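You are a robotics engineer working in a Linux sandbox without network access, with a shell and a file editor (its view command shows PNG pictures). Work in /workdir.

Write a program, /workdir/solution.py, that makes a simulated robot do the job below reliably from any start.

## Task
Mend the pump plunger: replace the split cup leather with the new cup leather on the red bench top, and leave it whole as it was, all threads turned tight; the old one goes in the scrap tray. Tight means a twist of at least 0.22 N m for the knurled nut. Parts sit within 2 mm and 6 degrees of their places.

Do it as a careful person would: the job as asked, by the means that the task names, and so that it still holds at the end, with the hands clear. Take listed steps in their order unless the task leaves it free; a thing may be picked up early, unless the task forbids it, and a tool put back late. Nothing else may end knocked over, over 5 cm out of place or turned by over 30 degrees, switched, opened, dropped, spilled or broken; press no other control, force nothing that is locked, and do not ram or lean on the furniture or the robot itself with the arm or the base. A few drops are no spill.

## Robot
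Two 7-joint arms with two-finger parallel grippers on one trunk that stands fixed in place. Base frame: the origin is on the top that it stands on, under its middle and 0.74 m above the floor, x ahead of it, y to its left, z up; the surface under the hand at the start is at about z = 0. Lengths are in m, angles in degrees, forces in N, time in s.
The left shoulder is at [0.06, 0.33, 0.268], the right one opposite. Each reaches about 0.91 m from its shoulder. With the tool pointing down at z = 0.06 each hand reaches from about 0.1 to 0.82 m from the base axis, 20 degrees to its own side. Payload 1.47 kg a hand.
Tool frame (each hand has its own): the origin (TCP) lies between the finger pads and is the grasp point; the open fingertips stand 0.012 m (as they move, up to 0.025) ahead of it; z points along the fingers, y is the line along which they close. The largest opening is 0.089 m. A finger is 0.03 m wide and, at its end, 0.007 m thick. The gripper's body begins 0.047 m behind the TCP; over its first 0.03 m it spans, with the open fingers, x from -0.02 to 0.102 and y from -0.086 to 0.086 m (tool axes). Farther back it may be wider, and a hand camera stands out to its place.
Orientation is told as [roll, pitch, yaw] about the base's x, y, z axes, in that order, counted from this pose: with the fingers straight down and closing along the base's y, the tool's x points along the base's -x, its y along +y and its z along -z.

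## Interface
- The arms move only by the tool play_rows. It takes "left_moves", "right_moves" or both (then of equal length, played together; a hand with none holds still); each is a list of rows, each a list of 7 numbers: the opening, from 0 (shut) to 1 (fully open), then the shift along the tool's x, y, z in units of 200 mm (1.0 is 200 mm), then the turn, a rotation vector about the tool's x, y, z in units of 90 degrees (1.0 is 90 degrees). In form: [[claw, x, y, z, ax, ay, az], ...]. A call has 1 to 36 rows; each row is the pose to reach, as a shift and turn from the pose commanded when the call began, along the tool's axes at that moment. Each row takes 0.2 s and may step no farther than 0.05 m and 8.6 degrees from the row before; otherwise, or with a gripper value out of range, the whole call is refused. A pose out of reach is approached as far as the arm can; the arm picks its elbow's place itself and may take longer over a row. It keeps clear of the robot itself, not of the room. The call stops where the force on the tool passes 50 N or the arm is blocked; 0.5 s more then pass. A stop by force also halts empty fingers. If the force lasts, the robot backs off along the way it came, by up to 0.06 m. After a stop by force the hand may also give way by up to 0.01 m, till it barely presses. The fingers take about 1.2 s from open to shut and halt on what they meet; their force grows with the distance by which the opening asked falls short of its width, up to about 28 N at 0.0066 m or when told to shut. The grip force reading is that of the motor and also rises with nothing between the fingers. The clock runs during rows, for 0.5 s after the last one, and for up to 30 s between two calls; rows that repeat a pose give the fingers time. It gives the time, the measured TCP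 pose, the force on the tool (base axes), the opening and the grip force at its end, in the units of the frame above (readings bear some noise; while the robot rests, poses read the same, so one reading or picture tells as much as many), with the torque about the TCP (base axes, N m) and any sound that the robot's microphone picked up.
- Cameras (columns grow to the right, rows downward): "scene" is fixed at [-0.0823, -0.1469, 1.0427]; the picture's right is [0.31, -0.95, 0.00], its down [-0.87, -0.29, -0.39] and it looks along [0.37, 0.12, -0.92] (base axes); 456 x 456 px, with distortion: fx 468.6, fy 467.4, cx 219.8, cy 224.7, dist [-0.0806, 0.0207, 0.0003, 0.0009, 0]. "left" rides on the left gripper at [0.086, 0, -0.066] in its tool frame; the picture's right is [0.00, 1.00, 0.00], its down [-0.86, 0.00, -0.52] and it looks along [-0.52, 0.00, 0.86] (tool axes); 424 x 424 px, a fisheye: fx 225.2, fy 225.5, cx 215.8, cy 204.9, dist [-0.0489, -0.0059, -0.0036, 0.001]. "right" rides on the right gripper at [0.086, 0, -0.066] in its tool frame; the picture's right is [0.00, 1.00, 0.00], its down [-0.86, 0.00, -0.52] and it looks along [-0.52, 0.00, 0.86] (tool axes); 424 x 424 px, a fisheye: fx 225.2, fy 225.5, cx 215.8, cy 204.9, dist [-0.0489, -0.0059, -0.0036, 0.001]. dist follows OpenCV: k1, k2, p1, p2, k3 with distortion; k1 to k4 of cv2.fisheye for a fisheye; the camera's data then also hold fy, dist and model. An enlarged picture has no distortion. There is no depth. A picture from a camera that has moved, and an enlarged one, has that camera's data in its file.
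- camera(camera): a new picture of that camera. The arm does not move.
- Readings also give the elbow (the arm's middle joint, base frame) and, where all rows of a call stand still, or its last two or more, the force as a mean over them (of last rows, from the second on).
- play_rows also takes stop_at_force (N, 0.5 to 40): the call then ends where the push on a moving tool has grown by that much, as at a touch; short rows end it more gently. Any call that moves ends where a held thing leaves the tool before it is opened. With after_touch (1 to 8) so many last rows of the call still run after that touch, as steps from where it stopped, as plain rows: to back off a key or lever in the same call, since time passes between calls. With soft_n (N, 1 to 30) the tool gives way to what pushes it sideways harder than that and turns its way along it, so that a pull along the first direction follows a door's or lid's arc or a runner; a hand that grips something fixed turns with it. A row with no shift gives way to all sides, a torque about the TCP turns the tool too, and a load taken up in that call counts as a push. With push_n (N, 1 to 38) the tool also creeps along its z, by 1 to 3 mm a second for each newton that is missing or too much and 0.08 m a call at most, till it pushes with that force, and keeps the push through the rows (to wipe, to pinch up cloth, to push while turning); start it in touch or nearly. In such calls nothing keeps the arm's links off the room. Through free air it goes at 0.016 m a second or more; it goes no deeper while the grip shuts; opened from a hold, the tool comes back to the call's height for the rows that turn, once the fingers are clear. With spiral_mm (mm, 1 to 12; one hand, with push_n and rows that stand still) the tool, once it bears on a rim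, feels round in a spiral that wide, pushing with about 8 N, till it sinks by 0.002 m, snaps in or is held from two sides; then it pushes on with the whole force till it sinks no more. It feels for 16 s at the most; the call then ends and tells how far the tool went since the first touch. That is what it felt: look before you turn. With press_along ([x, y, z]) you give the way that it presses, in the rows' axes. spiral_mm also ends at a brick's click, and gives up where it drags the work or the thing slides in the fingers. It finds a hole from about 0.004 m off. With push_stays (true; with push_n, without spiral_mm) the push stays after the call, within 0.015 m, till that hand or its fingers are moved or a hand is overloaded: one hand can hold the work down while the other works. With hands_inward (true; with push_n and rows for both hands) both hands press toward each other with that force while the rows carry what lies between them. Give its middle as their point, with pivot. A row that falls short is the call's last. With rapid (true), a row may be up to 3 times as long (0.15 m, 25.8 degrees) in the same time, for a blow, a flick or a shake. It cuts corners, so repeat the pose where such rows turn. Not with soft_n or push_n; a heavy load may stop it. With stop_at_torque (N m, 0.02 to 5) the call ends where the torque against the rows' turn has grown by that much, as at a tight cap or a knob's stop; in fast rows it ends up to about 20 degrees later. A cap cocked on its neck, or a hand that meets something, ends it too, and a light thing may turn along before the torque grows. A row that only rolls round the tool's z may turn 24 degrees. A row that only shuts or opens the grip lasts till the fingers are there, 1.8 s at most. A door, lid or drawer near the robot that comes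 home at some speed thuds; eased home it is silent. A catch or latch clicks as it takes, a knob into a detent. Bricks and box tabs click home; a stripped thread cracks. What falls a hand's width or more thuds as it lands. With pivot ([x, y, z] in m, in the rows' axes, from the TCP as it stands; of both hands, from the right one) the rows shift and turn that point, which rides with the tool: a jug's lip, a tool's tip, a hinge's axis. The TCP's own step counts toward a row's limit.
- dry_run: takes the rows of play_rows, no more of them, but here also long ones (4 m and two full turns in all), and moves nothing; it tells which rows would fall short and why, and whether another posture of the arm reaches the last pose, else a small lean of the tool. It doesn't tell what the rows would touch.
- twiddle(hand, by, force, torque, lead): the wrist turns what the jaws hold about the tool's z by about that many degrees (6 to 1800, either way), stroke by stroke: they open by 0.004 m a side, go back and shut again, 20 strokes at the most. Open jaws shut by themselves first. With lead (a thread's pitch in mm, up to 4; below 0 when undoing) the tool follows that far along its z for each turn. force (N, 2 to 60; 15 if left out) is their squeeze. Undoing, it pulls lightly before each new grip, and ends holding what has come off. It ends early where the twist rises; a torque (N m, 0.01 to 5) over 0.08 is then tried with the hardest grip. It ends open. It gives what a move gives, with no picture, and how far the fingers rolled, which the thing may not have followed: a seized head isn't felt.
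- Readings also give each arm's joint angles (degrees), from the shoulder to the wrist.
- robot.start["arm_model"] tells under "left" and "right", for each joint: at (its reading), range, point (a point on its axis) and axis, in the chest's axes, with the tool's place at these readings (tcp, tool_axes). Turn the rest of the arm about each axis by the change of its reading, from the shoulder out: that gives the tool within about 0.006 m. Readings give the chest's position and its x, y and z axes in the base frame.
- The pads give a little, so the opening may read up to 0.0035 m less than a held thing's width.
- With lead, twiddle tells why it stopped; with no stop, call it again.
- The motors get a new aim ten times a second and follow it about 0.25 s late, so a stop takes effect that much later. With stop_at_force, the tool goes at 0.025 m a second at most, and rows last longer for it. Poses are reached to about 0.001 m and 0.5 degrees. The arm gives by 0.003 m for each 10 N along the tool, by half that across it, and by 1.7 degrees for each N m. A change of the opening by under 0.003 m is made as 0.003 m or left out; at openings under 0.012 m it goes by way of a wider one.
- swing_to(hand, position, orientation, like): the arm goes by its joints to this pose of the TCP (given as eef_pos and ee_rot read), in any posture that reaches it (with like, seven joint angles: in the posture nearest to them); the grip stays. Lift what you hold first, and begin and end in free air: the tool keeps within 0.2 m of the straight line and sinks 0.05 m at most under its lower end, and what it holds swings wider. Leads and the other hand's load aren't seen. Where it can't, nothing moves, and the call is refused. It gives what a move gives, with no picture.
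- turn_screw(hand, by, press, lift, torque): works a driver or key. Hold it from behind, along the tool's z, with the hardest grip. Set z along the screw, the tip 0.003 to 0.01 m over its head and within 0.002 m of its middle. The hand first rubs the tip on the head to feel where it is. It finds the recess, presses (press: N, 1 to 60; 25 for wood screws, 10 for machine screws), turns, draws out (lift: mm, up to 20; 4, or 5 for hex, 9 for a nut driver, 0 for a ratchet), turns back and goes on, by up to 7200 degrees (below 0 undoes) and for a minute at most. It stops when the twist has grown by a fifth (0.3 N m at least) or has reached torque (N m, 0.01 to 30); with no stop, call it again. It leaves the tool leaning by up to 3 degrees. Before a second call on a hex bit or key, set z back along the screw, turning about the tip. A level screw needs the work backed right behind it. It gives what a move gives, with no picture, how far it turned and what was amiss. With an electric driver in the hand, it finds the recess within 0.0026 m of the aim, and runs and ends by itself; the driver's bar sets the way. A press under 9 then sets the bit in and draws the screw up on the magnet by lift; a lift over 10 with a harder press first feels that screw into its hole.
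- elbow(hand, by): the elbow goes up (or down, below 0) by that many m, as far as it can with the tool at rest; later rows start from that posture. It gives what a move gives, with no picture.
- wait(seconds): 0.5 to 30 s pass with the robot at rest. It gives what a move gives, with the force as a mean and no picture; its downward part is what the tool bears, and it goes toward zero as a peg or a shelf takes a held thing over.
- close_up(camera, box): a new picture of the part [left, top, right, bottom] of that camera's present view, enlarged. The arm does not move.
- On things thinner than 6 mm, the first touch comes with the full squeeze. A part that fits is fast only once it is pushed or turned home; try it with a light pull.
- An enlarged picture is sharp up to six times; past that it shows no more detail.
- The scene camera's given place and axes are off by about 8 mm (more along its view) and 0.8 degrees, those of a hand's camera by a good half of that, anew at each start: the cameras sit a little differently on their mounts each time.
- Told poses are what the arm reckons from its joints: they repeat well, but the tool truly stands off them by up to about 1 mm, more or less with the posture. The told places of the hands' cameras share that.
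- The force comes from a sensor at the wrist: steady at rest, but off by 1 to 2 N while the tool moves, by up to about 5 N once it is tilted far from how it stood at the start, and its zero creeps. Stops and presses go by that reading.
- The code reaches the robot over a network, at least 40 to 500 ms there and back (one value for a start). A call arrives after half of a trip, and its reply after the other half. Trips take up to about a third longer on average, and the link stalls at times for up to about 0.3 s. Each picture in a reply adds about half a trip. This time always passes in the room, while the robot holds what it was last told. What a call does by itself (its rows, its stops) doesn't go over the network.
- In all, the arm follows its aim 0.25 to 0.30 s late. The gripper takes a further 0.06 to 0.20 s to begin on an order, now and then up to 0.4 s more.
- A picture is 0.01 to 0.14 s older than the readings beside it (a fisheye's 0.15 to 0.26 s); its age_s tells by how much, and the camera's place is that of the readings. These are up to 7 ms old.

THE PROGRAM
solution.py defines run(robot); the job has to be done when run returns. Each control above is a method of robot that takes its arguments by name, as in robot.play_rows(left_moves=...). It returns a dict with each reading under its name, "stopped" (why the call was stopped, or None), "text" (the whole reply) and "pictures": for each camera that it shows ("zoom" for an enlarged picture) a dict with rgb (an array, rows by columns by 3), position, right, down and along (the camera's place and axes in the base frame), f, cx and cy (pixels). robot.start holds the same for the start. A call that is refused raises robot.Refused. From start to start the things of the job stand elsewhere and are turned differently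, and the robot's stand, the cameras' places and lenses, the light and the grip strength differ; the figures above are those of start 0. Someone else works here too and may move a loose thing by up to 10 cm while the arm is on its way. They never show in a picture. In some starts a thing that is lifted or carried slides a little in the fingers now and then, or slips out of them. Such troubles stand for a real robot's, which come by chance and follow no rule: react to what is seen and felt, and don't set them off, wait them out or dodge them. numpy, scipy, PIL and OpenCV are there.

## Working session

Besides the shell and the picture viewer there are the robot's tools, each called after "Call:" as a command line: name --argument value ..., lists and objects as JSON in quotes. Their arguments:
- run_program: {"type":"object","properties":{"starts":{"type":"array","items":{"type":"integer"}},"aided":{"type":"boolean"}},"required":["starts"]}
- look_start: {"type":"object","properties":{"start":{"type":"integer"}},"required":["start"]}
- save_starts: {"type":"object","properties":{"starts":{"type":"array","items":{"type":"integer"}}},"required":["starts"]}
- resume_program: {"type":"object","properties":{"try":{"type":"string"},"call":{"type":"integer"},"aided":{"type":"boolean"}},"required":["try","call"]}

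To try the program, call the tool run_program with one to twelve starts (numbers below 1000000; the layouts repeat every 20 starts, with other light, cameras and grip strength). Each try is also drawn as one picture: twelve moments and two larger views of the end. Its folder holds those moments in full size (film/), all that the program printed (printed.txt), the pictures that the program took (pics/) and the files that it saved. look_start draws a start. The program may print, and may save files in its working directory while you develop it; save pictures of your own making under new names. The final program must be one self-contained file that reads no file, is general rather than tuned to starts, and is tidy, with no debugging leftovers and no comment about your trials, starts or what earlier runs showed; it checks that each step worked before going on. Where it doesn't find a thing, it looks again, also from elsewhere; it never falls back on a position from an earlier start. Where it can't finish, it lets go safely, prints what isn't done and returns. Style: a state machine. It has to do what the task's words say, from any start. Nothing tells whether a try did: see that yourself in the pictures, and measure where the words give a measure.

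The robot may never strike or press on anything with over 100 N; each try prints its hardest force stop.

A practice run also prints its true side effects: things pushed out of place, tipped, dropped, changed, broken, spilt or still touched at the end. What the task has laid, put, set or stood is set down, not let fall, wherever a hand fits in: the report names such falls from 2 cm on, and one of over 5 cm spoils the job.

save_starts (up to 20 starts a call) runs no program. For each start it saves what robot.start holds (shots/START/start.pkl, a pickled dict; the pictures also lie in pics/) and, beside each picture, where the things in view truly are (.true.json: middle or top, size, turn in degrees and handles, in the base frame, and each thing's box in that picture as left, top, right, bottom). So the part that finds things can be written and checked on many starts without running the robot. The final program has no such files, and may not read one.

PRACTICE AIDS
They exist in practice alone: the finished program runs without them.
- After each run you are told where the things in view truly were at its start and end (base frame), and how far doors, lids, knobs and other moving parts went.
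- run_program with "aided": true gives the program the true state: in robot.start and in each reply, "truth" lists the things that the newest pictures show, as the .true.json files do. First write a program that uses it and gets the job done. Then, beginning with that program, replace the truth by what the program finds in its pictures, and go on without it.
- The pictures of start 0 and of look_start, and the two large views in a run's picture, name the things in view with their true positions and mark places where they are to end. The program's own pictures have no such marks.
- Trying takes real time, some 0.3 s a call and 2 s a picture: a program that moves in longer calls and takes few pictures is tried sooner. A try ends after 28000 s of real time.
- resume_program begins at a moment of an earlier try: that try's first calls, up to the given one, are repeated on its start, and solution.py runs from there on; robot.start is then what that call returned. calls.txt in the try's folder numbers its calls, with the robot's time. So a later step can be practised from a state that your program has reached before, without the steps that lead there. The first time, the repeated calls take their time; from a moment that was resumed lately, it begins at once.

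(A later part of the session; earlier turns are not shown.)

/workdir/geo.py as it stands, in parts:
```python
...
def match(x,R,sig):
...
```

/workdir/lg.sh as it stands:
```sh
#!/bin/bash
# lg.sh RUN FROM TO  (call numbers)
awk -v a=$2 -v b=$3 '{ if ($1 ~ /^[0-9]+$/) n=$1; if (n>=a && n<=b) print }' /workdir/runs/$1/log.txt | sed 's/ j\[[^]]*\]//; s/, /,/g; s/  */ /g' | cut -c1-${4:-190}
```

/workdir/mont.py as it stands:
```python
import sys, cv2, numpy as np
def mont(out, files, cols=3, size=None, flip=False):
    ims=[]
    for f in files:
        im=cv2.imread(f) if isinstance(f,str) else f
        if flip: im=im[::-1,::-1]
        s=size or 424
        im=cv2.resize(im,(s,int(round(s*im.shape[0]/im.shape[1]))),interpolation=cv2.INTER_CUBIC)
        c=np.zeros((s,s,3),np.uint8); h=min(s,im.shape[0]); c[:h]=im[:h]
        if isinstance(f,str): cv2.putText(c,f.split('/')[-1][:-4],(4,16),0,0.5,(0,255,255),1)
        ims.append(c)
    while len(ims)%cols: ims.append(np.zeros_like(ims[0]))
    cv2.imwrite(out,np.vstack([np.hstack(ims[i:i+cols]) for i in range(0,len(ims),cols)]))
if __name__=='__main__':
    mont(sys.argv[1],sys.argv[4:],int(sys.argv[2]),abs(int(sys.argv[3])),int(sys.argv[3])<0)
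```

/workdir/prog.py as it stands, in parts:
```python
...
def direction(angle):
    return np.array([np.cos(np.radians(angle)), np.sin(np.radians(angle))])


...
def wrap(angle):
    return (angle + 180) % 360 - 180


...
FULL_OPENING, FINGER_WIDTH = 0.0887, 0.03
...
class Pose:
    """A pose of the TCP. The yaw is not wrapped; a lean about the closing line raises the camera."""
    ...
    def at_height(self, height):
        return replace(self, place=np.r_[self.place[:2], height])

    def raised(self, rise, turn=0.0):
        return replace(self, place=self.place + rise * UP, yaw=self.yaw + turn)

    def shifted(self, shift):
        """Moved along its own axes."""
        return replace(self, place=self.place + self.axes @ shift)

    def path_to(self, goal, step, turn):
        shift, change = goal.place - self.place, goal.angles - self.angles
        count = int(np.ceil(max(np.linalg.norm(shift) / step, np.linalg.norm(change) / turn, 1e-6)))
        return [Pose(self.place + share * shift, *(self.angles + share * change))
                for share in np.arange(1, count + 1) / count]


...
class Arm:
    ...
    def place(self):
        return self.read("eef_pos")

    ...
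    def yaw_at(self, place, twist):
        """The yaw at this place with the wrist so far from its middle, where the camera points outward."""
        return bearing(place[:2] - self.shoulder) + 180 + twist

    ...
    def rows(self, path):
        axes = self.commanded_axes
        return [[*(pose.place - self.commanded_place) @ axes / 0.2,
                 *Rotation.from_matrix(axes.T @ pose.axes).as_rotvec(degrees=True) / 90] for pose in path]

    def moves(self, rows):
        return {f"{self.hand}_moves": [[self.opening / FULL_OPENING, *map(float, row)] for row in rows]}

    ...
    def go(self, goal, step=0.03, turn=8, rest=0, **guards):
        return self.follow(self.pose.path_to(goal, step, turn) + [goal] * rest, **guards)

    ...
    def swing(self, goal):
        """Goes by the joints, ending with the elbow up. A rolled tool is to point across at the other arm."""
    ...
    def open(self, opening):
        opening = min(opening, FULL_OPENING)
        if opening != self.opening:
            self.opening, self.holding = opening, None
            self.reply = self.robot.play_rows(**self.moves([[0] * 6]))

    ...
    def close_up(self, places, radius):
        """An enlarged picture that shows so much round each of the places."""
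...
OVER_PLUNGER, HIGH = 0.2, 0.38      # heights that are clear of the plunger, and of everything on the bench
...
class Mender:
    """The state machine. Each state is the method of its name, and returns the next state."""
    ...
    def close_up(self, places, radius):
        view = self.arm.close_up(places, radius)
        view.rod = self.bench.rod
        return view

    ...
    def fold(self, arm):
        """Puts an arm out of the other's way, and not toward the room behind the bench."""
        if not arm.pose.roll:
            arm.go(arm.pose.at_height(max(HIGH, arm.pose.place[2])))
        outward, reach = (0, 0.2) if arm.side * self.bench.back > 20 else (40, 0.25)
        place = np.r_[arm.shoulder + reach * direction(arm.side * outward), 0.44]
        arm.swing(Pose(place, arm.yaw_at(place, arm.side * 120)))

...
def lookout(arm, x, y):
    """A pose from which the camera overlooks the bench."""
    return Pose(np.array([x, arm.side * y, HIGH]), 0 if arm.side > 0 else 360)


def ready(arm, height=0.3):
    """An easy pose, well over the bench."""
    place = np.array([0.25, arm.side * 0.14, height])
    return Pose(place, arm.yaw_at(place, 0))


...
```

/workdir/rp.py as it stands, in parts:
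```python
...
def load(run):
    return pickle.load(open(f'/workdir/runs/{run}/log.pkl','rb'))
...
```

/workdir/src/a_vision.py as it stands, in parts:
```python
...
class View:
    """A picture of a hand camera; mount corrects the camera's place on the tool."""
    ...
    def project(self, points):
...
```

View /workdir/tmp/a.png

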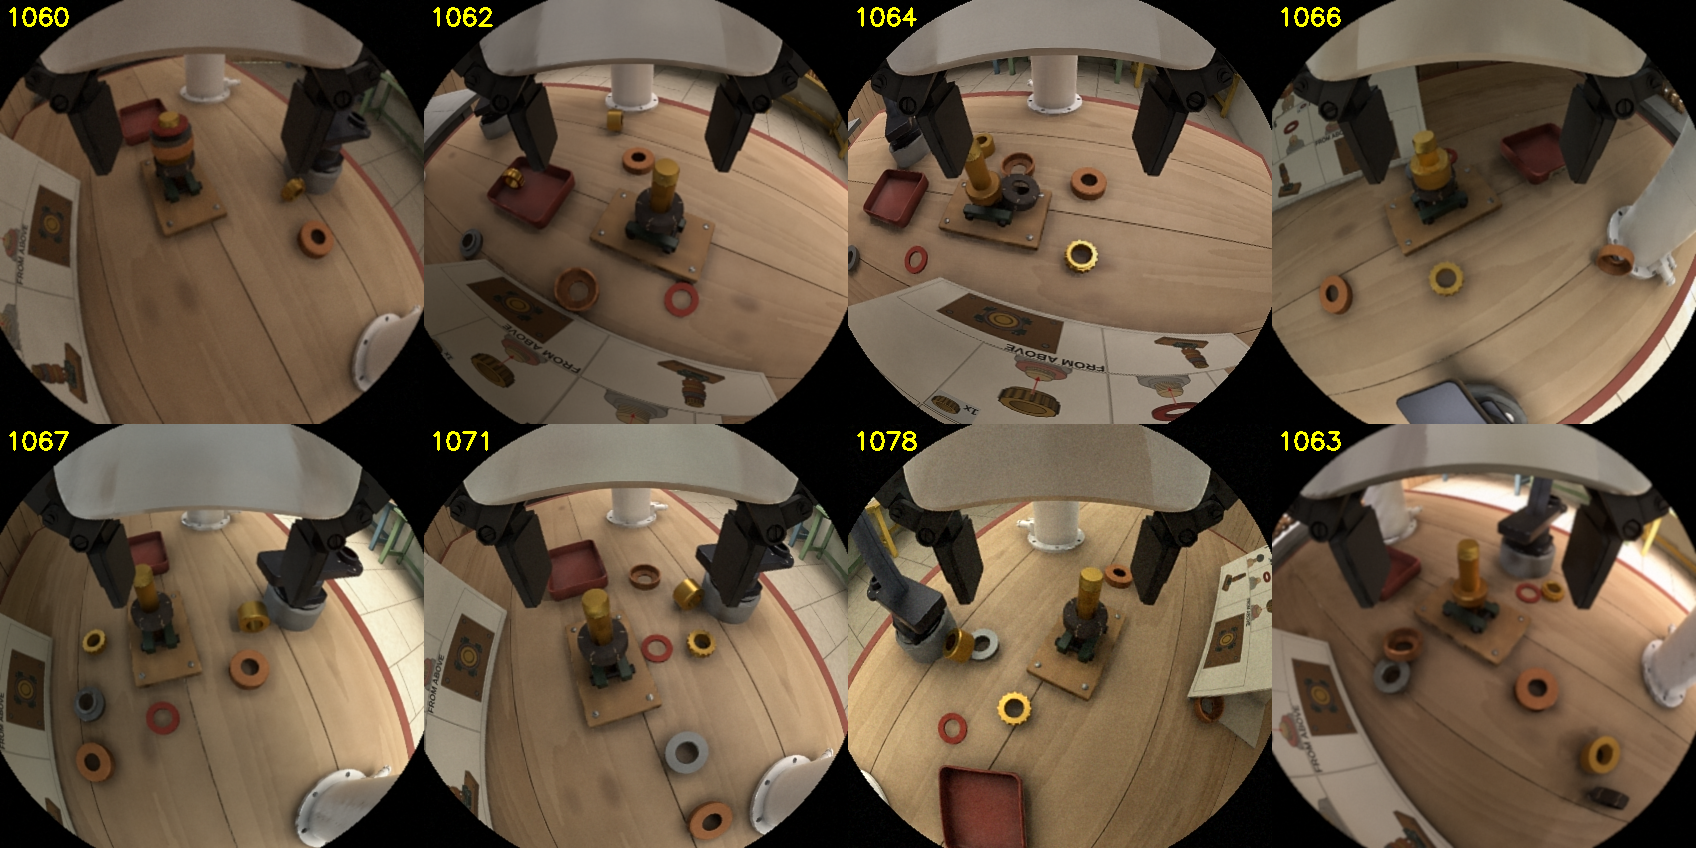

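```bash
cd /workdir; cat > hooks/reach2.py <<'E'

def run(robot):
    m=Mender(robot)
    for arm in m.arms: arm.go(arm.pose.at_height(max(HIGH, arm.pose.place[2])))
    for arm in sorted(m.arms,key=lambda arm: arm.side*arm.pose.place[1]): arm.swing(lookout(arm,0.25,0.17))
    class Bn: back=0
    m.bench=Bn; arm=m.arms[0]; m.fold(m.arms[1]); arm.swing(ready(arm)); m.arm=arm
    def test(p,yaw,lean):
        tw=wrap(yaw-arm.yaw_at(p,0)); pose=Pose(np.array(p),arm.yaw_at(p,tw),lean)
        poses=[pose.shifted((0,0,-0.06)).raised(0.1),pose.shifted((0,0,-0.06)),pose]
        path=[q for a,b in zip([arm.pose,*poses],poses) for q in a.path_to(b,0.05,15)]
        t=robot.dry_run(**arm.moves(arm.rows(path)))['text']
        return 'ok' if 'fall short' not in t else 'B' if 'body' in t else 'O' if 'other arm' in t else '-'
    arm.open(0.04)
    for name,c,r,angs in (('trunk',np.zeros(2),0.075,(-45,0,45,90)),('own',arm.shoulder,0.085,(-90,-45,0,45)),('own2',arm.shoulder,0.12,(-90,-45,0)),('other',arm.shoulder*(1,-1),0.085,(90,45,0))):
        for a in angs:
            p=np.r_[c+r*direction(a),0.035]
            print(name,a,' '.join(f'{l}:{test(p,a+180,l)}' for l in (0,-15,-28,-40)),'|',' '.join(f'{l}:{test(p,a,l)}' for l in (28,40,55,70)))
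    arm.open(FULL_OPENING)
    for y,tw in ((0.1,90),(0.2,30)):
        p=np.array([0.16,y,0.15]); arm.go(Pose(p,arm.yaw_at(p,tw)),rest=2); v=arm.close_up([np.array([0,0,0.07])],0.12)
        import pickle; pickle.dump((v.picture,v.position,v.axes),open(f'trunk{tw}.pkl','wb'))
E
cat prog.py hooks/reach2.py > solution.py
```

```text
(no output)
```

Call:
run_program --starts '[1032]' --aided true

```text
start 1032: the program ran to its end; ended at 64 s after 125 calls; force stops 0; side effects: none; picture: runs/027_start1032/film.png
truly, at the start (base frame, m): cup leather middle [0.24, -0.012, 0.008], turned -149.0 degrees; brass spacer middle [0.32, -0.15, 0.085], turned -90.0 degrees; cup leather middle [0.32, -0.15, 0.094], turned -90.0 degrees; iron follower middle [0.32, -0.15, 0.109], turned -90.0 degrees; fibre washer middle [0.32, -0.15, 0.119], turned -90.0 degrees; knurled nut middle [0.32, -0.15, 0.129], turned -90.0 degrees; split cup leather middle [0.32, -0.15, 0.064], turned -90.0 degrees; plunger scrap top [0.33, -0.35, 0.004], turned -90.0 degrees; plunger leaflet middle [0.597, -0.185, 0.133], turned -73.0 degrees; scrap tray middle [0.33, -0.35, 0.014], turned -90.0 degrees
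truly, at the end (base frame, m): cup leather middle [0.24, -0.012, 0.008], turned -149.0 degrees; brass spacer middle [0.32, -0.15, 0.085], turned -90.0 degrees; cup leather middle [0.32, -0.15, 0.094], turned -90.0 degrees; iron follower middle [0.32, -0.15, 0.109], turned -90.0 degrees; fibre washer middle [0.32, -0.15, 0.119], turned -90.0 degrees; knurled nut middle [0.32, -0.15, 0.129], turned -90.0 degrees; split cup leather middle [0.32, -0.15, 0.064], turned -90.0 degrees; plunger scrap top [0.33, -0.35, 0.004], turned -90.0 degrees
trunk -45 0:ok -15:ok -28:ok -40:ok | 28:ok 40:ok 55:B 70:ok
trunk 0 0:ok -15:ok -28:ok -40:ok | 28:ok 40:ok 55:B 70:ok
trunk 45 0:ok -15:ok -28:ok -40:ok | 28:ok 40:ok 55:B 70:B
trunk 90 0:B -15:B -28:B -40:B | 28:- 40:- 55:- 70:-
own -90 0:B -15:B -28:B -40:B | 28:B 40:B 55:B 70:B
own -45 0:B -15:B -28:B -40:B | 28:B 40:B 55:B 70:B
own 0 0:B -15:B -28:B -40:B | 28:B 40:B 55:B 70:B
own 45 0:B -15:B -28:B -40:B | 28:B 40:B 55:B 70:B
own2 -90 0:B -15:ok -28:ok -40:ok | 28:B 40:ok 55:ok 70:B
own2 -45 0:B -15:ok -28:ok -40:ok | 28:B 40:ok 55:ok 70:ok
own2 0 0:B -15:ok -28:ok -40:ok | 28:B 40:ok 55:ok 70:ok
other 90 0:O -15:O -28:O -40:O | 28:O 40:O 55:O 70:B
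other 45 0:O -15:O -28:O -40:O | 28:O 40:O 55:O 70:B
other 0 0:O -15:O -28:B -40:- | 28:O 40:O 55:- 70:-
```

```bash
cd /workdir; python - <<'E'
from rp import *
ims=[]
for tw in (90,30):
    pic,pos,ax=pickle.load(open(f'runs/027_start1032/trunk{tw}.pkl','rb'))
    v=View(pic,pos,np.eye(3),np.zeros(6),np.zeros(2)); v.position,v.axes=pos,ax
    im=cv2.resize(pic['rgb'][:,:,::-1],None,fx=2,fy=2,interpolation=cv2.INTER_CUBIC)
    for r,z,c in ((0.052,0,(0,255,0)),(0.052,0.05,(0,255,0)),(0.075,0.1,(0,0,255)),(0.05,0.15,(255,0,0)),(0.05,0.25,(255,0,0))):
        for a in range(0,360,6):
            u=v.project(np.r_[r*direction(a),z])*2; cv2.circle(im,(int(u[0]),int(u[1])),2,c,-1)
    ims.append(im[::-1,::-1].copy())
ims.append(cv2.resize(cv2.imread('runs/027_start1032/film/'+sorted(__import__('os').listdir('runs/027_start1032/film'))[-1]),(ims[0].shape[1],ims[0].shape[0])))
mont('tmp/a.png',ims,3,620)
E
```

```text
(no output)
```

View /workdir/tmp/a.png

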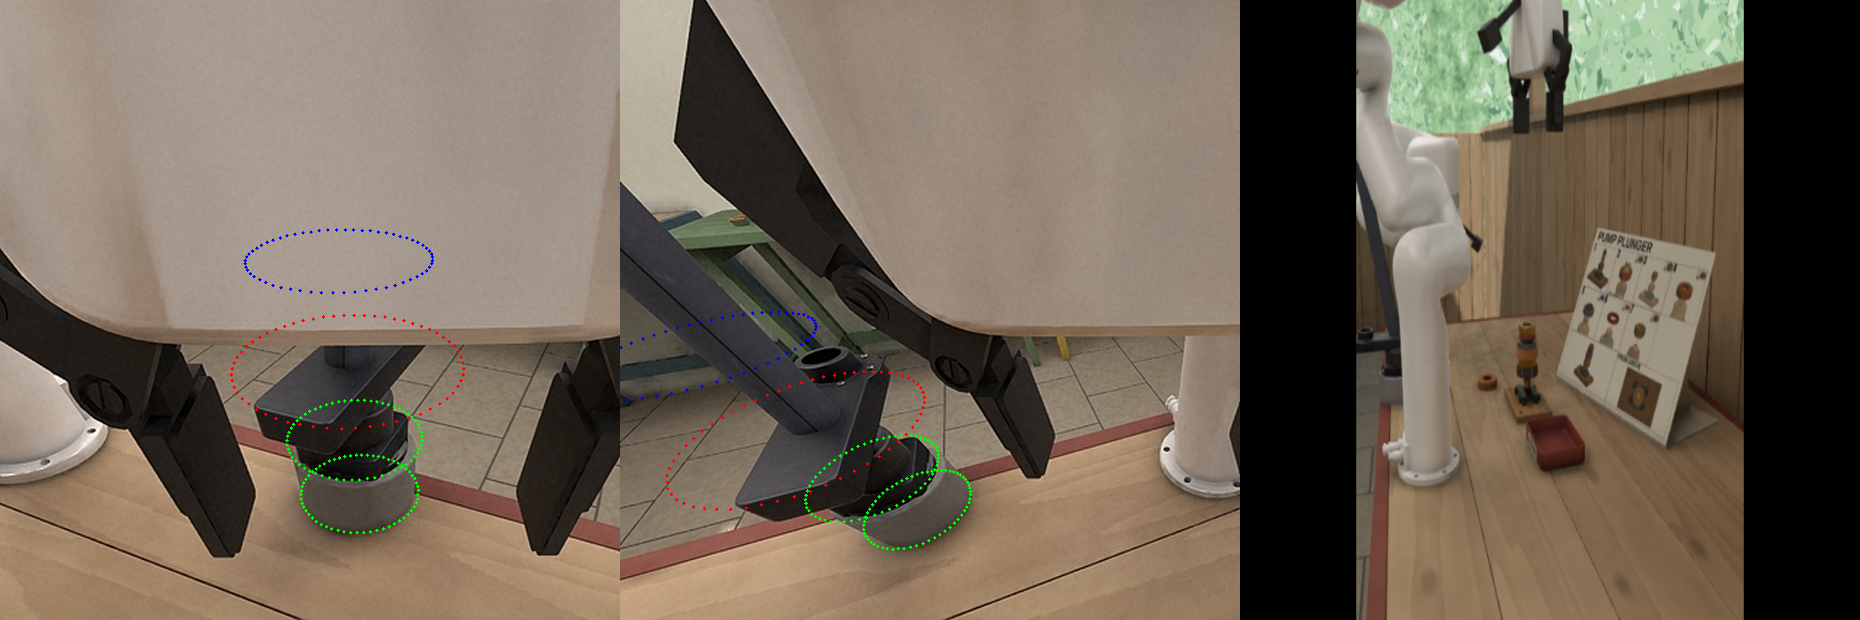

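```bash
cd /workdir; cat > st.sh <<'E'
#!/bin/bash
# compact state sequence
for r in "$@"; do echo -n "${r##*start}: "; awk '/^DROP/{printf "\n   %s",$0; next} /^GIVEUP/{printf " GIVEUP"} /^(SEARCH|FETCH|TURN_OVER|PARK|RECOVER|SCRAP|FIT|LIFT_OFF|START_THREAD) /{printf " %s%s", substr($1,1,3),$NF}' $r/log.txt | sed 's/ rel / /; s/T (\[/T[/; s/, /,/g; s/knurled //; s/fibre //; s/iron //; s/cup //; s/brass //' ; echo; done
E
chmod +x st.sh; ./st.sh runs/026_start10{61,62,63,64,66,67,68,69,71,78} | cut -c1-210
```

```text
1061:  PAR107
   DROP nut d 51 [-189,-88,18] T[0.143,0.075,0.018],90) @ 115 SEA115 FET130 PAR138 LIF143 PAR149
   DROP washer d 51 [104,-79,2] T[0.436,0.084,0.002],180) @ 157 SEA157 LIF162 PAR167
   DROP follower d 23 [114,53,8] T[0.446,0.216,0.008],0) @ 175 SEA175 LIF180 PAR185
   DROP leather d 7 [-6,-1,121] T[0.326,0.162,0.121],40) @ 193 SEA193 FET213 PAR221 LIF227 PAR232
   DROP spacer d 44 [112,-118,15] T[0.444,0.045,0.015],6) @ 240 SEA240 FET251 PAR260 LIF266 SCR272
   DROP split leather d 18 [54,-64,8] T[0.386,0.099,0.008],180) @ 280 SEA280 FET286 SEA293 FET314 SCR323
1062:  PAR94
   DROP nut d 13 [-165,-177,22] T[0.238,0.056,0.022],90) @ 102 SEA102 FET118 SEA124 FET140 SEA146 FET168 SEA174 FET190 SEA203 GIVEUP LIF215 PAR220
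   DROP washer d 42 [95,-3,2] T[0.498,0.23,0.002],0) @ 228 SEA228 LIF233 PAR238
   DROP follower d 57 [-37,-64,22] T[0.366,0.169,0.022],0) @ 246 SEA246 FET263 PAR273 LIF278 PAR283
   DROP leather d 27 [41,-118,8] T[0.444,0.115,0.008],180) @ 291 SEA291 LIF296 PAR301
   DROP spacer d 17 [-243,25,22] T[0.16,0.258,0.022],91) @ 309 SEA309 FET324
1063:  PAR109
   DROP nut d 35 [-122,76,8] T[0.048,0.076,0.008],180) @ 117 SEA117 LIF125 PAR134
   DROP washer d 37 None T None @ 142 SEA142 LIF147 PAR152
   DROP follower d 36 None T None @ 160 SEA160 LIF165 PAR170
   DROP leather d 59 None T None @ 178 SEA178 LIF196 PAR201
   DROP spacer d 34 None T None @ 209 SEA209 LIF223 SCR228
   DROP split leather d 14 None T None @ 244 SEA244 FET272 FET281
1064:  PAR113
   DROP nut d 29 [-67,-67,15] T[0.195,0.025,0.015],158) @ 121 SEA121 FET137 PAR145 LIF151 PAR156
   DROP washer d 48 [80,-6,10] T[0.342,0.086,0.01],158) @ 164 SEA164 FET179 PAR187 LIF193 PAR198
   DROP follower d 16 [-80,-292,8] T[0.182,-0.2,0.008],180) @ 206 SEA206 LIF211 PAR216
   DROP leather d 26 [-53,68,8] T[0.209,0.16,0.008],180) @ 224 SEA224 LIF236 PAR241
   DROP spacer d 5 [-138,39,13] T[0.124,0.131,0.013],0) @ 249 SEA249 LIF256 SCR261
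   DROP split leather d 56 [8,41,30] T[0.27,0.133,0.03],19) @ 269 SEA269 FET287
1066:  PAR109 SEA111 PAR124 LIF130 PAR135
   DROP washer d 42 [20,-43,26] T[0.29,-0.143,0.026],151) @ 143 SEA143 FET189 PAR197 SEA199 LIF206 PAR211
   DROP follower d 26 [80,-1,8] T[0.35,-0.101,0.008],180) @ 219 SEA219 LIF224 PAR229
   DROP leather d 28 [-49,194,8] T[0.221,0.094,0.008],0) @ 237 SEA237 FET265
1067:  PAR109
   DROP nut d 28 [103,-12,8] T[0.323,-0.013,0.008],0) @ 117 SEA117 LIF122 PAR127
   DROP washer d 43 [83,-35,12] T[0.303,-0.036,0.012],151) @ 135 SEA135 FET150 PAR158 LIF163 PAR168
   DROP follower d 7 [-132,55,16] T[0.088,0.054,0.016],22) @ 176 SEA176 FET195 FET200 PAR208 LIF213 PAR218
   DROP leather d 27 [-105,88,8] T[0.115,0.087,0.008],0) @ 226 SEA226 LIF231 PAR236
   DROP spacer d 40 [-137,20,22] T[0.083,0.019,0.022],91) @ 244 SEA244 FET262
1068:  PAR112
   DROP nut d 18 [19,143,8] T[0.239,0.193,0.008],180) @ 120 SEA120 LIF125 PAR130
   DROP washer d 24 [18,102,2] T[0.238,0.152,0.002],0) @ 138 SEA138 LIF158 PAR163
   DROP follower d 14 [186,-20,8] T[0.406,0.03,0.008],180) @ 171 SEA171 LIF176 PAR181
   DROP leather d 43 [72,107,8] T[0.292,0.157,0.008],0) @ 189 SEA189 LIF194 PAR199
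   DROP spacer d 40 [186,-104,13] T[0.406,-0.054,0.013],0) @ 207 SEA207 LIF212 SCR217
   DROP split leather d 22 [-86,-23,8] T[0.134,0.027,0.008],0) @ 225 SEA225 FET230 SCR238
1069:  PAR110
   DROP nut d 26 [-118,-240,8] T[0.144,-0.332,0.008],0) @ 118 SEA118 LIF123 PAR128
   DROP washer d 54 [-43,31,24] T[0.219,-0.061,0.024],157) @ 136 SEA136 FET153 SEA159 FET194 PAR203 LIF209 PAR214
   DROP follower d 48 [-68,-114,8] T[0.194,-0.206,0.008],0) @ 222 SEA222 LIF227 PAR232
   DROP leather d 20 [82,41,8] T[0.344,-0.051,0.008],180) @ 240 SEA240 LIF245 PAR250
   DROP spacer d 50 [109,-145,13] T[0.371,-0.237,0.013],0) @ 258 SEA258 LIF263 SCR268
   DROP split leather d 12 [139,-99,8] T[0.401,-0.191,0.008],0) @ 276 SEA276 FET281 SCR289 SCR296
1071:  PAR108
   DROP nut d 4 [-128,14,8] T[0.092,0.064,0.008],0) @ 116 SEA116 LIF124 PAR129
   DROP washer d 27 [-69,-3,2] T[0.151,0.047,0.002],0) @ 137 SEA137 LIF143 PAR148
   DROP follower d 27 [-50,140,8] T[0.17,0.19,0.008],180) @ 156 SEA156 LIF162 PAR168
   DROP leather d 9 [-47,239,8] T[0.173,0.289,0.008],0) @ 176 SEA176 LIF185 PAR191
   DROP spacer d 16 [-146,-63,22] T[0.074,-0.013,0.022],91) @ 199 SEA199 FET217
1078:  PAR113
   DROP nut d 16 [-30,-127,8] T[0.19,-0.027,0.008],0) @ 121 SEA121 LIF126 PAR131
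   DROP washer d 6 [-90,-193,2] T[0.13,-0.093,0.002],180) @ 139 SEA139 LIF146 PAR151
   DROP follower d 60 [-107,-65,8] T[0.113,0.035,0.008],180) @ 159 SEA159 LIF164 PAR169
   DROP leather d 18 [216,-11,11] T[0.436,0.089,0.011],180) @ 177 SEA177 GIVEUP LIF289 PAR297
   DROP spacer d 5 [-146,-94,23] T[0.074,0.006,0.023],31) @ 305 SEA305 FET321
```

```bash
cd /workdir; ./lg.sh 026_start1062 115 124 170; echo; ./lg.sh 026_start1061 286 293 170; echo; ./lg.sh 026_start1069 150 159 170; echo; ./lg.sh 026_start1063 270 284 170; echo; ./lg.sh 026_start1064 284 290 170
```

```text
 115 dry every row is in reach
 116 [200.4] l p[0.2762,0.0731,0.2005] r[0.1,0.0,-156.8] F[0.2,0.0,0.3] Mz0.0 g0.0888 T[0.238,0.056,0.022] y57 t90 E r0.1 t0.1 z0.5
 117 close_up
 FIT loose knurled nut [238.1,56.7,23.8] t 90 az -33 exp [239.3,57.3,23.4] m 0.87 c 0.83
 118 close_up
 FIT loose knurled nut [227.4,49.2,-7.6] t 80 az 143 exp [228.1,52.0,14.1] m 0.58 c 0.61
FETCH knurled nut @ 118
 119 [203.9] l p[0.2764,0.0731,0.2005] r[0.1,0.0,-156.5] F[0.1,0.0,0.2] Mz0.0 g0.0508 T[0.238,0.056,0.022] y57 t90 
 120 dry every row is in reach
 121 [208.1] l p[0.2387,0.0567,0.0828] r[0.0,-0.2,143.4] F[0.0,0.1,0.3] Mz0.01 g0.0508 T[0.238,0.056,0.022] y57 t90 E r0.3 t0.5 z0.7
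 122 close_up
 FIT loose knurled nut [238.0,55.6,22.7] t 90 az -33 exp [238.1,56.7,23.8] m 0.86 c 0.8
 123 [211.7] l p[0.2377,0.0552,0.0717] r[0.0,-0.2,143.4] F[0.2,0.1,0.4] Mz0.01 g0.0508 T[0.238,0.056,0.022] y57 t90 E r0.2 t-0.5 z0.6
 124 [213.7] l p[0.2381,0.0561,0.0508] r[0.1,-0.1,143.4] F[0.2,1.0,2.3] Mz-0.01 g0.0508 T[0.239,0.056,0.022] y57 t90 [6] STOP 2 ( E r-0.3 t0.3 z0.0
SEARCH knurled nut @ 124

 286 close_up
 FIT level split cup leather [392.0,97.3,8.0] t 0 az 143 exp [392.0,96.0,8.0] m 0.47 c 0.7
 FIT level split cup leather [384.6,98.6,7.8] t 180 az -12 exp [392.0,96.0,8.0] m 0.73 c 0.97
DECIDE split cup leather @ 286
FETCH split cup leather @ 286
 287 [488.1] l p[0.4463,0.1057,0.2] r[0.1,0.1,149.7] F[0.3,0.0,0.2] Mz0.0 g0.0648 T[0.386,0.099,0.008] y92 t180 
 288 dry every row is in reach
 289 [491.6] l p[0.3824,0.1037,0.0724] r[-0.1,15.0,114.9] F[0.3,0.0,-0.2] Mz0.0 g0.0648 T[0.386,0.099,0.008] y92 t180 E r-0.2 t0.2 z-0.2
 290 [492.7] elbow l p[0.3824,0.1036,0.0725] r[-0.1,15.0,114.9] F[0.4,-0.1,-0.2] Mz0.0 g0.0648 T[0.386,0.099,0.008] y92 t180 ['left hand out of reach,approached as far as
 291 close_up
 FIT level split cup leather [385.4,99.1,7.7] t 180 az -63 exp [384.6,98.6,8.0] m 0.65 c 0.93
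 FIT level split cup leather [386.9,94.9,7.9] t 0 az 141 exp [384.6,98.6,8.0] m 0.44 c 0.92
 292 [494.2] l p[0.3835,0.104,0.0647] r[0.0,14.6,114.4] F[-0.5,0.9,5.6] Mz0.05 g0.0648 T[0.386,0.099,0.008] y92 t180 E r0.2 t0.3 z2.1
 293 [495.4] l p[0.3836,0.1036,0.0644] r[0.1,14.3,114.5] F[0.3,-0.3,-0.2] Mz0.01 g0.0648 T[0.386,0.099,0.008] y92 t180 [6] STOP 1 ( E r0.5 t-0.0 z0.0
SEARCH split cup leather @ 293

 150 [227.8] r p[0.1879,-0.0356,0.2002] r[0.0,0.1,-40.5] F[-0.4,0.3,-0.1] Mz0.01 g0.0888 T[0.219,-0.061,0.024] y69 t157 E r-0.2 t0.3 z0.2
 151 close_up
 FIT loose fibre washer [218.8,-60.5,26.0] t 28 az 142 exp [218.6,-61.6,24.4] m 0.93 c 1.0
 152 close_up
 153 close_up
FETCH fibre washer @ 153
 154 [232.2] r p[0.1879,-0.0356,0.2001] r[0.0,0.1,-40.5] F[-0.3,0.5,-0.2] Mz0.01 g0.0536 T[0.219,-0.061,0.024] y69 t157 
 155 dry every row is in reach
 156 [234.8] r p[0.2193,-0.0607,0.0837] r[0.1,-0.3,-50.3] F[0.3,0.5,-0.2] Mz0.0 g0.0536 T[0.219,-0.061,0.024] y69 t157 E r0.1 t-0.5 z-0.3
 157 close_up
 FIT loose fibre washer [218.8,-60.7,25.1] t 29 az 140 exp [218.8,-60.5,26.0] m 0.82 c 1.0
 FIT loose fibre washer [218.8,-60.7,25.1] t 151 az -40 exp [218.8,-60.5,26.0] m 0.82 c 1.0
 158 [237.7] r p[0.2189,-0.0611,0.0731] r[0.1,-0.3,-50.3] F[-0.4,0.3,0.0] Mz0.0 g0.0536 T[0.219,-0.061,0.024] y69 t157 E r-0.3 t-0.3 z-0.0
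 159 [239.7] r p[0.2192,-0.0607,0.048] r[0.3,-0.4,-50.4] F[-0.3,0.0,1.2] Mz-0.02 g0.0536 T[0.219,-0.061,0.024] y69 t157 [6] STOP 2 ( E r0.2 t-0.4 z0.0
SEARCH fibre washer @ 159

 270 close_up
 271 close_up
 272 close_up
 FIT loose split cup leather [98.0,-251.5,23.0] t 156 az 59 exp [96.9,-257.8,17.4] m 0.71 c 1.0
FETCH split cup leather @ 272
 273 [424.5] l p[0.2631,0.0807,0.3801] r[0.2,-0.2,-145.3] F[-0.1,0.5,0.4] Mz-0.01 g0.0888 E r-0.5 t0.5 z0.1
 274 [426.9] swing l p[0.251,0.4912,0.4402] r[-0.2,-0.1,-19.8] F[0.2,0.4,0.2] Mz0.0 g0.0888 
 275 [430.1] swing r p[0.2501,-0.1396,0.3795] r[0.3,-0.1,-135.0] F[-0.1,0.0,0.1] Mz0.01 g0.0888 
 276 [431.4] r p[0.2499,-0.1397,0.3796] r[0.3,0.0,-135.1] F[-0.4,-0.3,0.4] Mz0.02 g0.0648 
 277 dry right hand would fall short: row 8,9,10,11,12,13 (row 8: the arm would meet the robot's body; short by 0.
 278 dry right hand would fall short: row 12,13 (row 12: the arm would meet the robot's body; short by 0.024 m and 0.0
 279 dry every row is in reach
 280 [436.5] r p[0.1023,-0.2426,0.0762] r[-0.2,-27.9,-115.8] F[0.4,0.2,1.5] Mz-0.02 g0.0648 E r-0.4 t0.1 z-0.4
 281 close_up
 FIT loose split cup leather [97.2,-247.2,10.9] t 32 az -111 exp [98.0,-251.5,23.0] m 0.55 c 0.19
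FETCH split cup leather @ 281
 282 dry right hand would fall short: row 2,3,4 (row 2: the arm would meet the robot's body; short by 0.007 m and 1.0
 283 [444.4] r p[0.1021,-0.2422,0.2002] r[0.1,-28.1,-116.0] F[0.0,0.2,1.3] Mz0.01 g0.0648 [20] E r-0.1 t0.4 z0.2
END real 769

 284 close_up
 285 close_up
 286 close_up
 287 close_up
 FIT loose split cup leather [119.2,296.3,27.0] t 156 az -35 exp [122.3,293.1,24.5] m 0.51 c 0.99
FETCH split cup leather @ 287
 288 [432.5] l p[0.3031,0.1583,0.1999] r[-0.2,0.1,-142.7] F[-0.1,-0.3,-0.1] Mz0.0 g0.0655 T[0.27,0.133,0.03] y-180 t19 
 289 dry left hand would fall short: row 7,8,9,10 (row 7: the arm would meet the robot's body; short by 0.027 m and 
END real 782
```

```bash
cd /workdir; cat > fitstats.py <<'E'
import re,glob,sys,numpy as np
T={};F={}
for r in sorted(glob.glob(sys.argv[1])):
    truth=None;state=None
    for l in open(r+'/log.txt'):
        m=re.match(r'DROP (.*?) d .* T \(\[(.*?)\], (\d+)\)',l)
        if l.startswith('DROP'): truth=(np.array(eval(m[2]))*1e3,int(m[3]),m[1]) if m else None
        if re.match(r'[A-Z_]+ ',l): state=l.split()[0]
        if state=='PARK': truth=None
        m=re.match(r'\s+FIT (loose|level) (.*?) \[(.*?)\] t (\d+) .* m ([-\d.]+) c ([\d.]+)',l)
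        if m and truth and state in('SEARCH','FETCH') and float(m[5])>0.5 and float(m[6])>0.6 and truth[2]!='cup leather':
            p=np.array(eval(m[3])); d=np.linalg.norm(p-truth[0]); dt=abs(int(m[4])-truth[1])
            if 'washer' in m[2]: dt=min(dt,abs(180-int(m[4])-truth[1]))
            k=(m[2],m[1])
            if d<7 and dt<12: T.setdefault(k,[]).append(float(m[5]))
            elif d>25 and -8<p[2]<140: F.setdefault(k,[]).append((float(m[5]),r[-4:],p.round().astype(int).tolist(),int(m[4])))
for k in sorted(set(T)|set(F)):
    print(k,'TRUE',sorted(T.get(k,[]))); print('    FALSE',len(F.get(k,[])),sorted(F.get(k,[]))[::-1][:5])
E
python fitstats.py 'runs/026_*'; ./lg.sh 026_start1064 269 287 150 | grep -v -E 'dry|close_up' | head -40
```

```text
('brass spacer', 'level') TRUE [0.85, 0.96, 0.97]
    FALSE 0 []
('brass spacer', 'loose') TRUE [0.51, 0.54, 0.59, 0.66, 0.76, 0.82, 0.83, 0.85, 0.85, 0.88, 0.91, 0.92]
    FALSE 2 [(0.76, '1061', [430, 44, -6], 153), (0.58, '1067', [320, -11, 7], 6)]
('fibre washer', 'level') TRUE [0.93, 0.93, 0.94, 0.94, 0.96, 0.96, 0.96, 0.96, 0.97, 0.97]
    FALSE 0 []
('fibre washer', 'loose') TRUE [0.6, 0.63, 0.63, 0.66, 0.68, 0.69, 0.71, 0.73, 0.74, 0.74, 0.77, 0.82, 0.82, 0.83, 0.83, 0.86, 0.87, 0.87, 0.88, 0.88, 0.88, 0.88, 0.89, 0.89, 0.89, 0.9, 0.9, 0.91, 0.91, 0.91, 0.91, 0.91, 0.92, 0.92, 0.92, 0.92, 0.92, 0.92, 0.93, 0.93, 0.94, 0.94, 0.94, 0.95, 0.95, 0.96, 0.96]
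    FALSE 20 [(0.69, '1066', [226, -274, 20], 59), (0.65, '1069', [459, -219, -5], 62), (0.65, '1068', [281, -173, 21], 65), (0.64, '1069', [420, -169, 25], 64), (0.64, '1068', [279, -166, 22], 88)]
('iron follower', 'level') TRUE [0.82, 0.87, 0.9, 0.9, 0.91, 0.97, 0.98]
    FALSE 0 []
('iron follower', 'loose') TRUE [0.7, 0.76, 0.85, 0.87, 0.89, 0.94, 0.94, 0.94, 0.96, 0.96]
    FALSE 10 [(0.71, '1067', [117, 321, 8], 75), (0.63, '1062', [26, 584, -4], 146), (0.61, '1067', [458, -394, 109], 119), (0.59, '1067', [98, 360, -3], 69), (0.59, '1062', [272, 587, 49], 138)]
('knurled nut', 'level') TRUE [0.81, 0.82, 0.83, 0.84, 0.84, 0.88]
    FALSE 0 []
('knurled nut', 'loose') TRUE [0.51, 0.53, 0.55, 0.55, 0.57, 0.61, 0.64, 0.66, 0.67, 0.71, 0.71, 0.73, 0.77, 0.79, 0.8, 0.81, 0.82, 0.83, 0.85, 0.85, 0.85, 0.86, 0.86, 0.87, 0.87, 0.87, 0.87, 0.88, 0.89]
    FALSE 5 [(0.59, '1062', [-2, 590, 6], 93), (0.58, '1062', [227, 49, -8], 80), (0.58, '1062', [16, 577, 8], 78), (0.57, '1062', [7, 574, 6], 102), (0.54, '1062', [14, 581, 5], 102)]
('split cup leather', 'level') TRUE [0.65, 0.72, 0.73, 0.73, 0.8, 0.84, 0.85, 0.89]
    FALSE 0 []
('split cup leather', 'loose') TRUE [0.76, 0.81, 0.81, 0.9, 0.9]
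    FALSE 12 [(0.69, '1061', [53, 286, -7], 153), (0.64, '1064', [-164, 13, 55], 111), (0.61, '1061', [52, 275, 22], 107), (0.59, '1064', [122, 293, 24], 165), (0.58, '1064', [-148, 15, 62], 84)]
 269 [410.7] l p[0.3122,0.1619,0.1662] r[-0.1,0.0,130.3] F[-0.4,0.0,0.1] Mz0.0 g0.0888 T[0.27,0.133,0.03] y-180 t19 E r-0.8 t-0.0 z-0.3
DROP split cup leather d 56 rel [8,41,30] T ([0.27,0.133,0.03],19) @ 269
SEARCH split cup leather @ 269
 270 [412.7] l p[0.3129,0.1618,0.2001] r[-0.1,0.1,130.3] F[-0.8,0.1,-0.3] Mz-0.01 g0.0888 T[0.27,0.133,0.03] y-180 t19 [20] E r-0.1 t0.3 z0.1
 272 [414.4] l p[0.3791,0.1173,0.2001] r[-0.1,0.2,146.4] F[-0.5,-0.1,0.1] Mz-0.01 g0.0888 T[0.27,0.133,0.03] y-180 t19 E r0.4 t-0.0 z0.1
 273 camera
 FIT level split cup leather [258.1,139.9,8.0] t 0 az 12 exp [260.0,142.0,8.0] m 0.35 c 0.84
 FIT level split cup leather [247.8,146.8,8.0] t 180 az 178 exp [260.0,142.0,8.0] m 0.29 c 0.8
 FIT level split cup leather [-115.0,-24.4,8.0] t 0 az -1 exp [-102.0,-22.0,8.0] m 0.31 c 0.64
 FIT level split cup leather [-102.5,-24.5,8.0] t 180 az 9 exp [-102.0,-22.0,8.0] m 0.4 c 0.51
 FIT level split cup leather [84.8,298.0,8.0] t 0 az 149 exp [82.0,290.0,8.0] m 0.22 c 0.98
 FIT level split cup leather [89.4,301.4,8.0] t 180 az -17 exp [82.0,290.0,8.0] m 0.35 c 0.98
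 FIT loose split cup leather [271.1,133.7,29.7] t 19 az 66 exp [266.1,135.8,23.5] m 0.81 c 0.84
 FIT loose split cup leather [267.6,139.6,34.6] t 70 az -38 exp [261.5,141.7,28.7] m 0.53 c 0.65
 FIT loose split cup leather [-164.4,13.2,54.7] t 111 az -121 exp [-122.4,18.0,69.6] m 0.64 c 0.67
 FIT loose split cup leather [-148.4,14.8,61.5] t 84 az -43 exp [-130.3,17.6,65.3] m 0.58 c 0.65
 FIT loose split cup leather [-107.1,21.6,68.2] t 74 az 61 exp [-121.0,21.9,64.5] m 0.51 c 0.79
 FIT loose split cup leather [-181.0,-53.9,143.7] t 118 az -98 exp [-135.3,-48.8,158.2] m 0.51 c 0.46
 FIT loose split cup leather [-28.7,-20.6,21.8] t 137 az -6 exp [-83.2,-32.4,-6.3] m 0.62 c 0.34
 FIT loose split cup leather [-142.0,18.8,56.4] t 90 az -108 exp [-129.8,20.7,63.1] m 0.5 c 0.82
 FIT loose split cup leather [122.3,293.1,24.5] t 165 az -27 exp [96.3,310.4,6.1] m 0.59 c 0.99
 FIT loose split cup leather [110.8,345.0,2.4] t 152 az 40 exp [116.4,339.0,7.3] m 0.52 c 0.87
 FIT loose split cup leather [271.3,137.9,40.0] t 72 az -37 exp [275.5,136.7,46.6] m 0.62 c 0.64
 FIT loose split cup leather [271.2,133.7,29.9] t 18 az 66 exp [279.8,130.3,41.4] m 0.76 c 0.85
 FIT loose split cup leather [250.7,145.6,40.0] t 132 az 159 exp [253.1,144.7,43.4] m 0.65 c 0.28
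 FIT loose split cup leather [245.9,149.3,39.0] t 5 az 13 exp [250.9,146.3,45.9] m 0.58 c 0.23
 FIT loose split cup leather [377.6,160.6,-30.4] t 8 az 132 exp [380.0,157.0,-19.4] m 0.69 c 0.03
 FIT loose split cup leather [381.7,156.4,3.0] t 25 az -54 exp [381.0,157.4,0.1] m 0.68 c 0.28
 FIT loose split cup leather [270.1,138.4,38.2] t 72 az -37 exp [277.6,136.3,50.6] m 0.59 c 0.59
 283 [428.3] l p[0.303,0.1584,0.1999] r[-0.2,0.1,-142.6] F[0.0,-0.4,-0.3] Mz0.0 g0.0888 T[0.27,0.133,0.03] y-180 t19 E r-0.3 t0.4 z-0.1
 FIT loose split cup leather [119.2,296.3,27.0] t 156 az -35 exp [122.3,293.1,24.5] m 0.51 c 0.99
FETCH split cup leather @ 287
```

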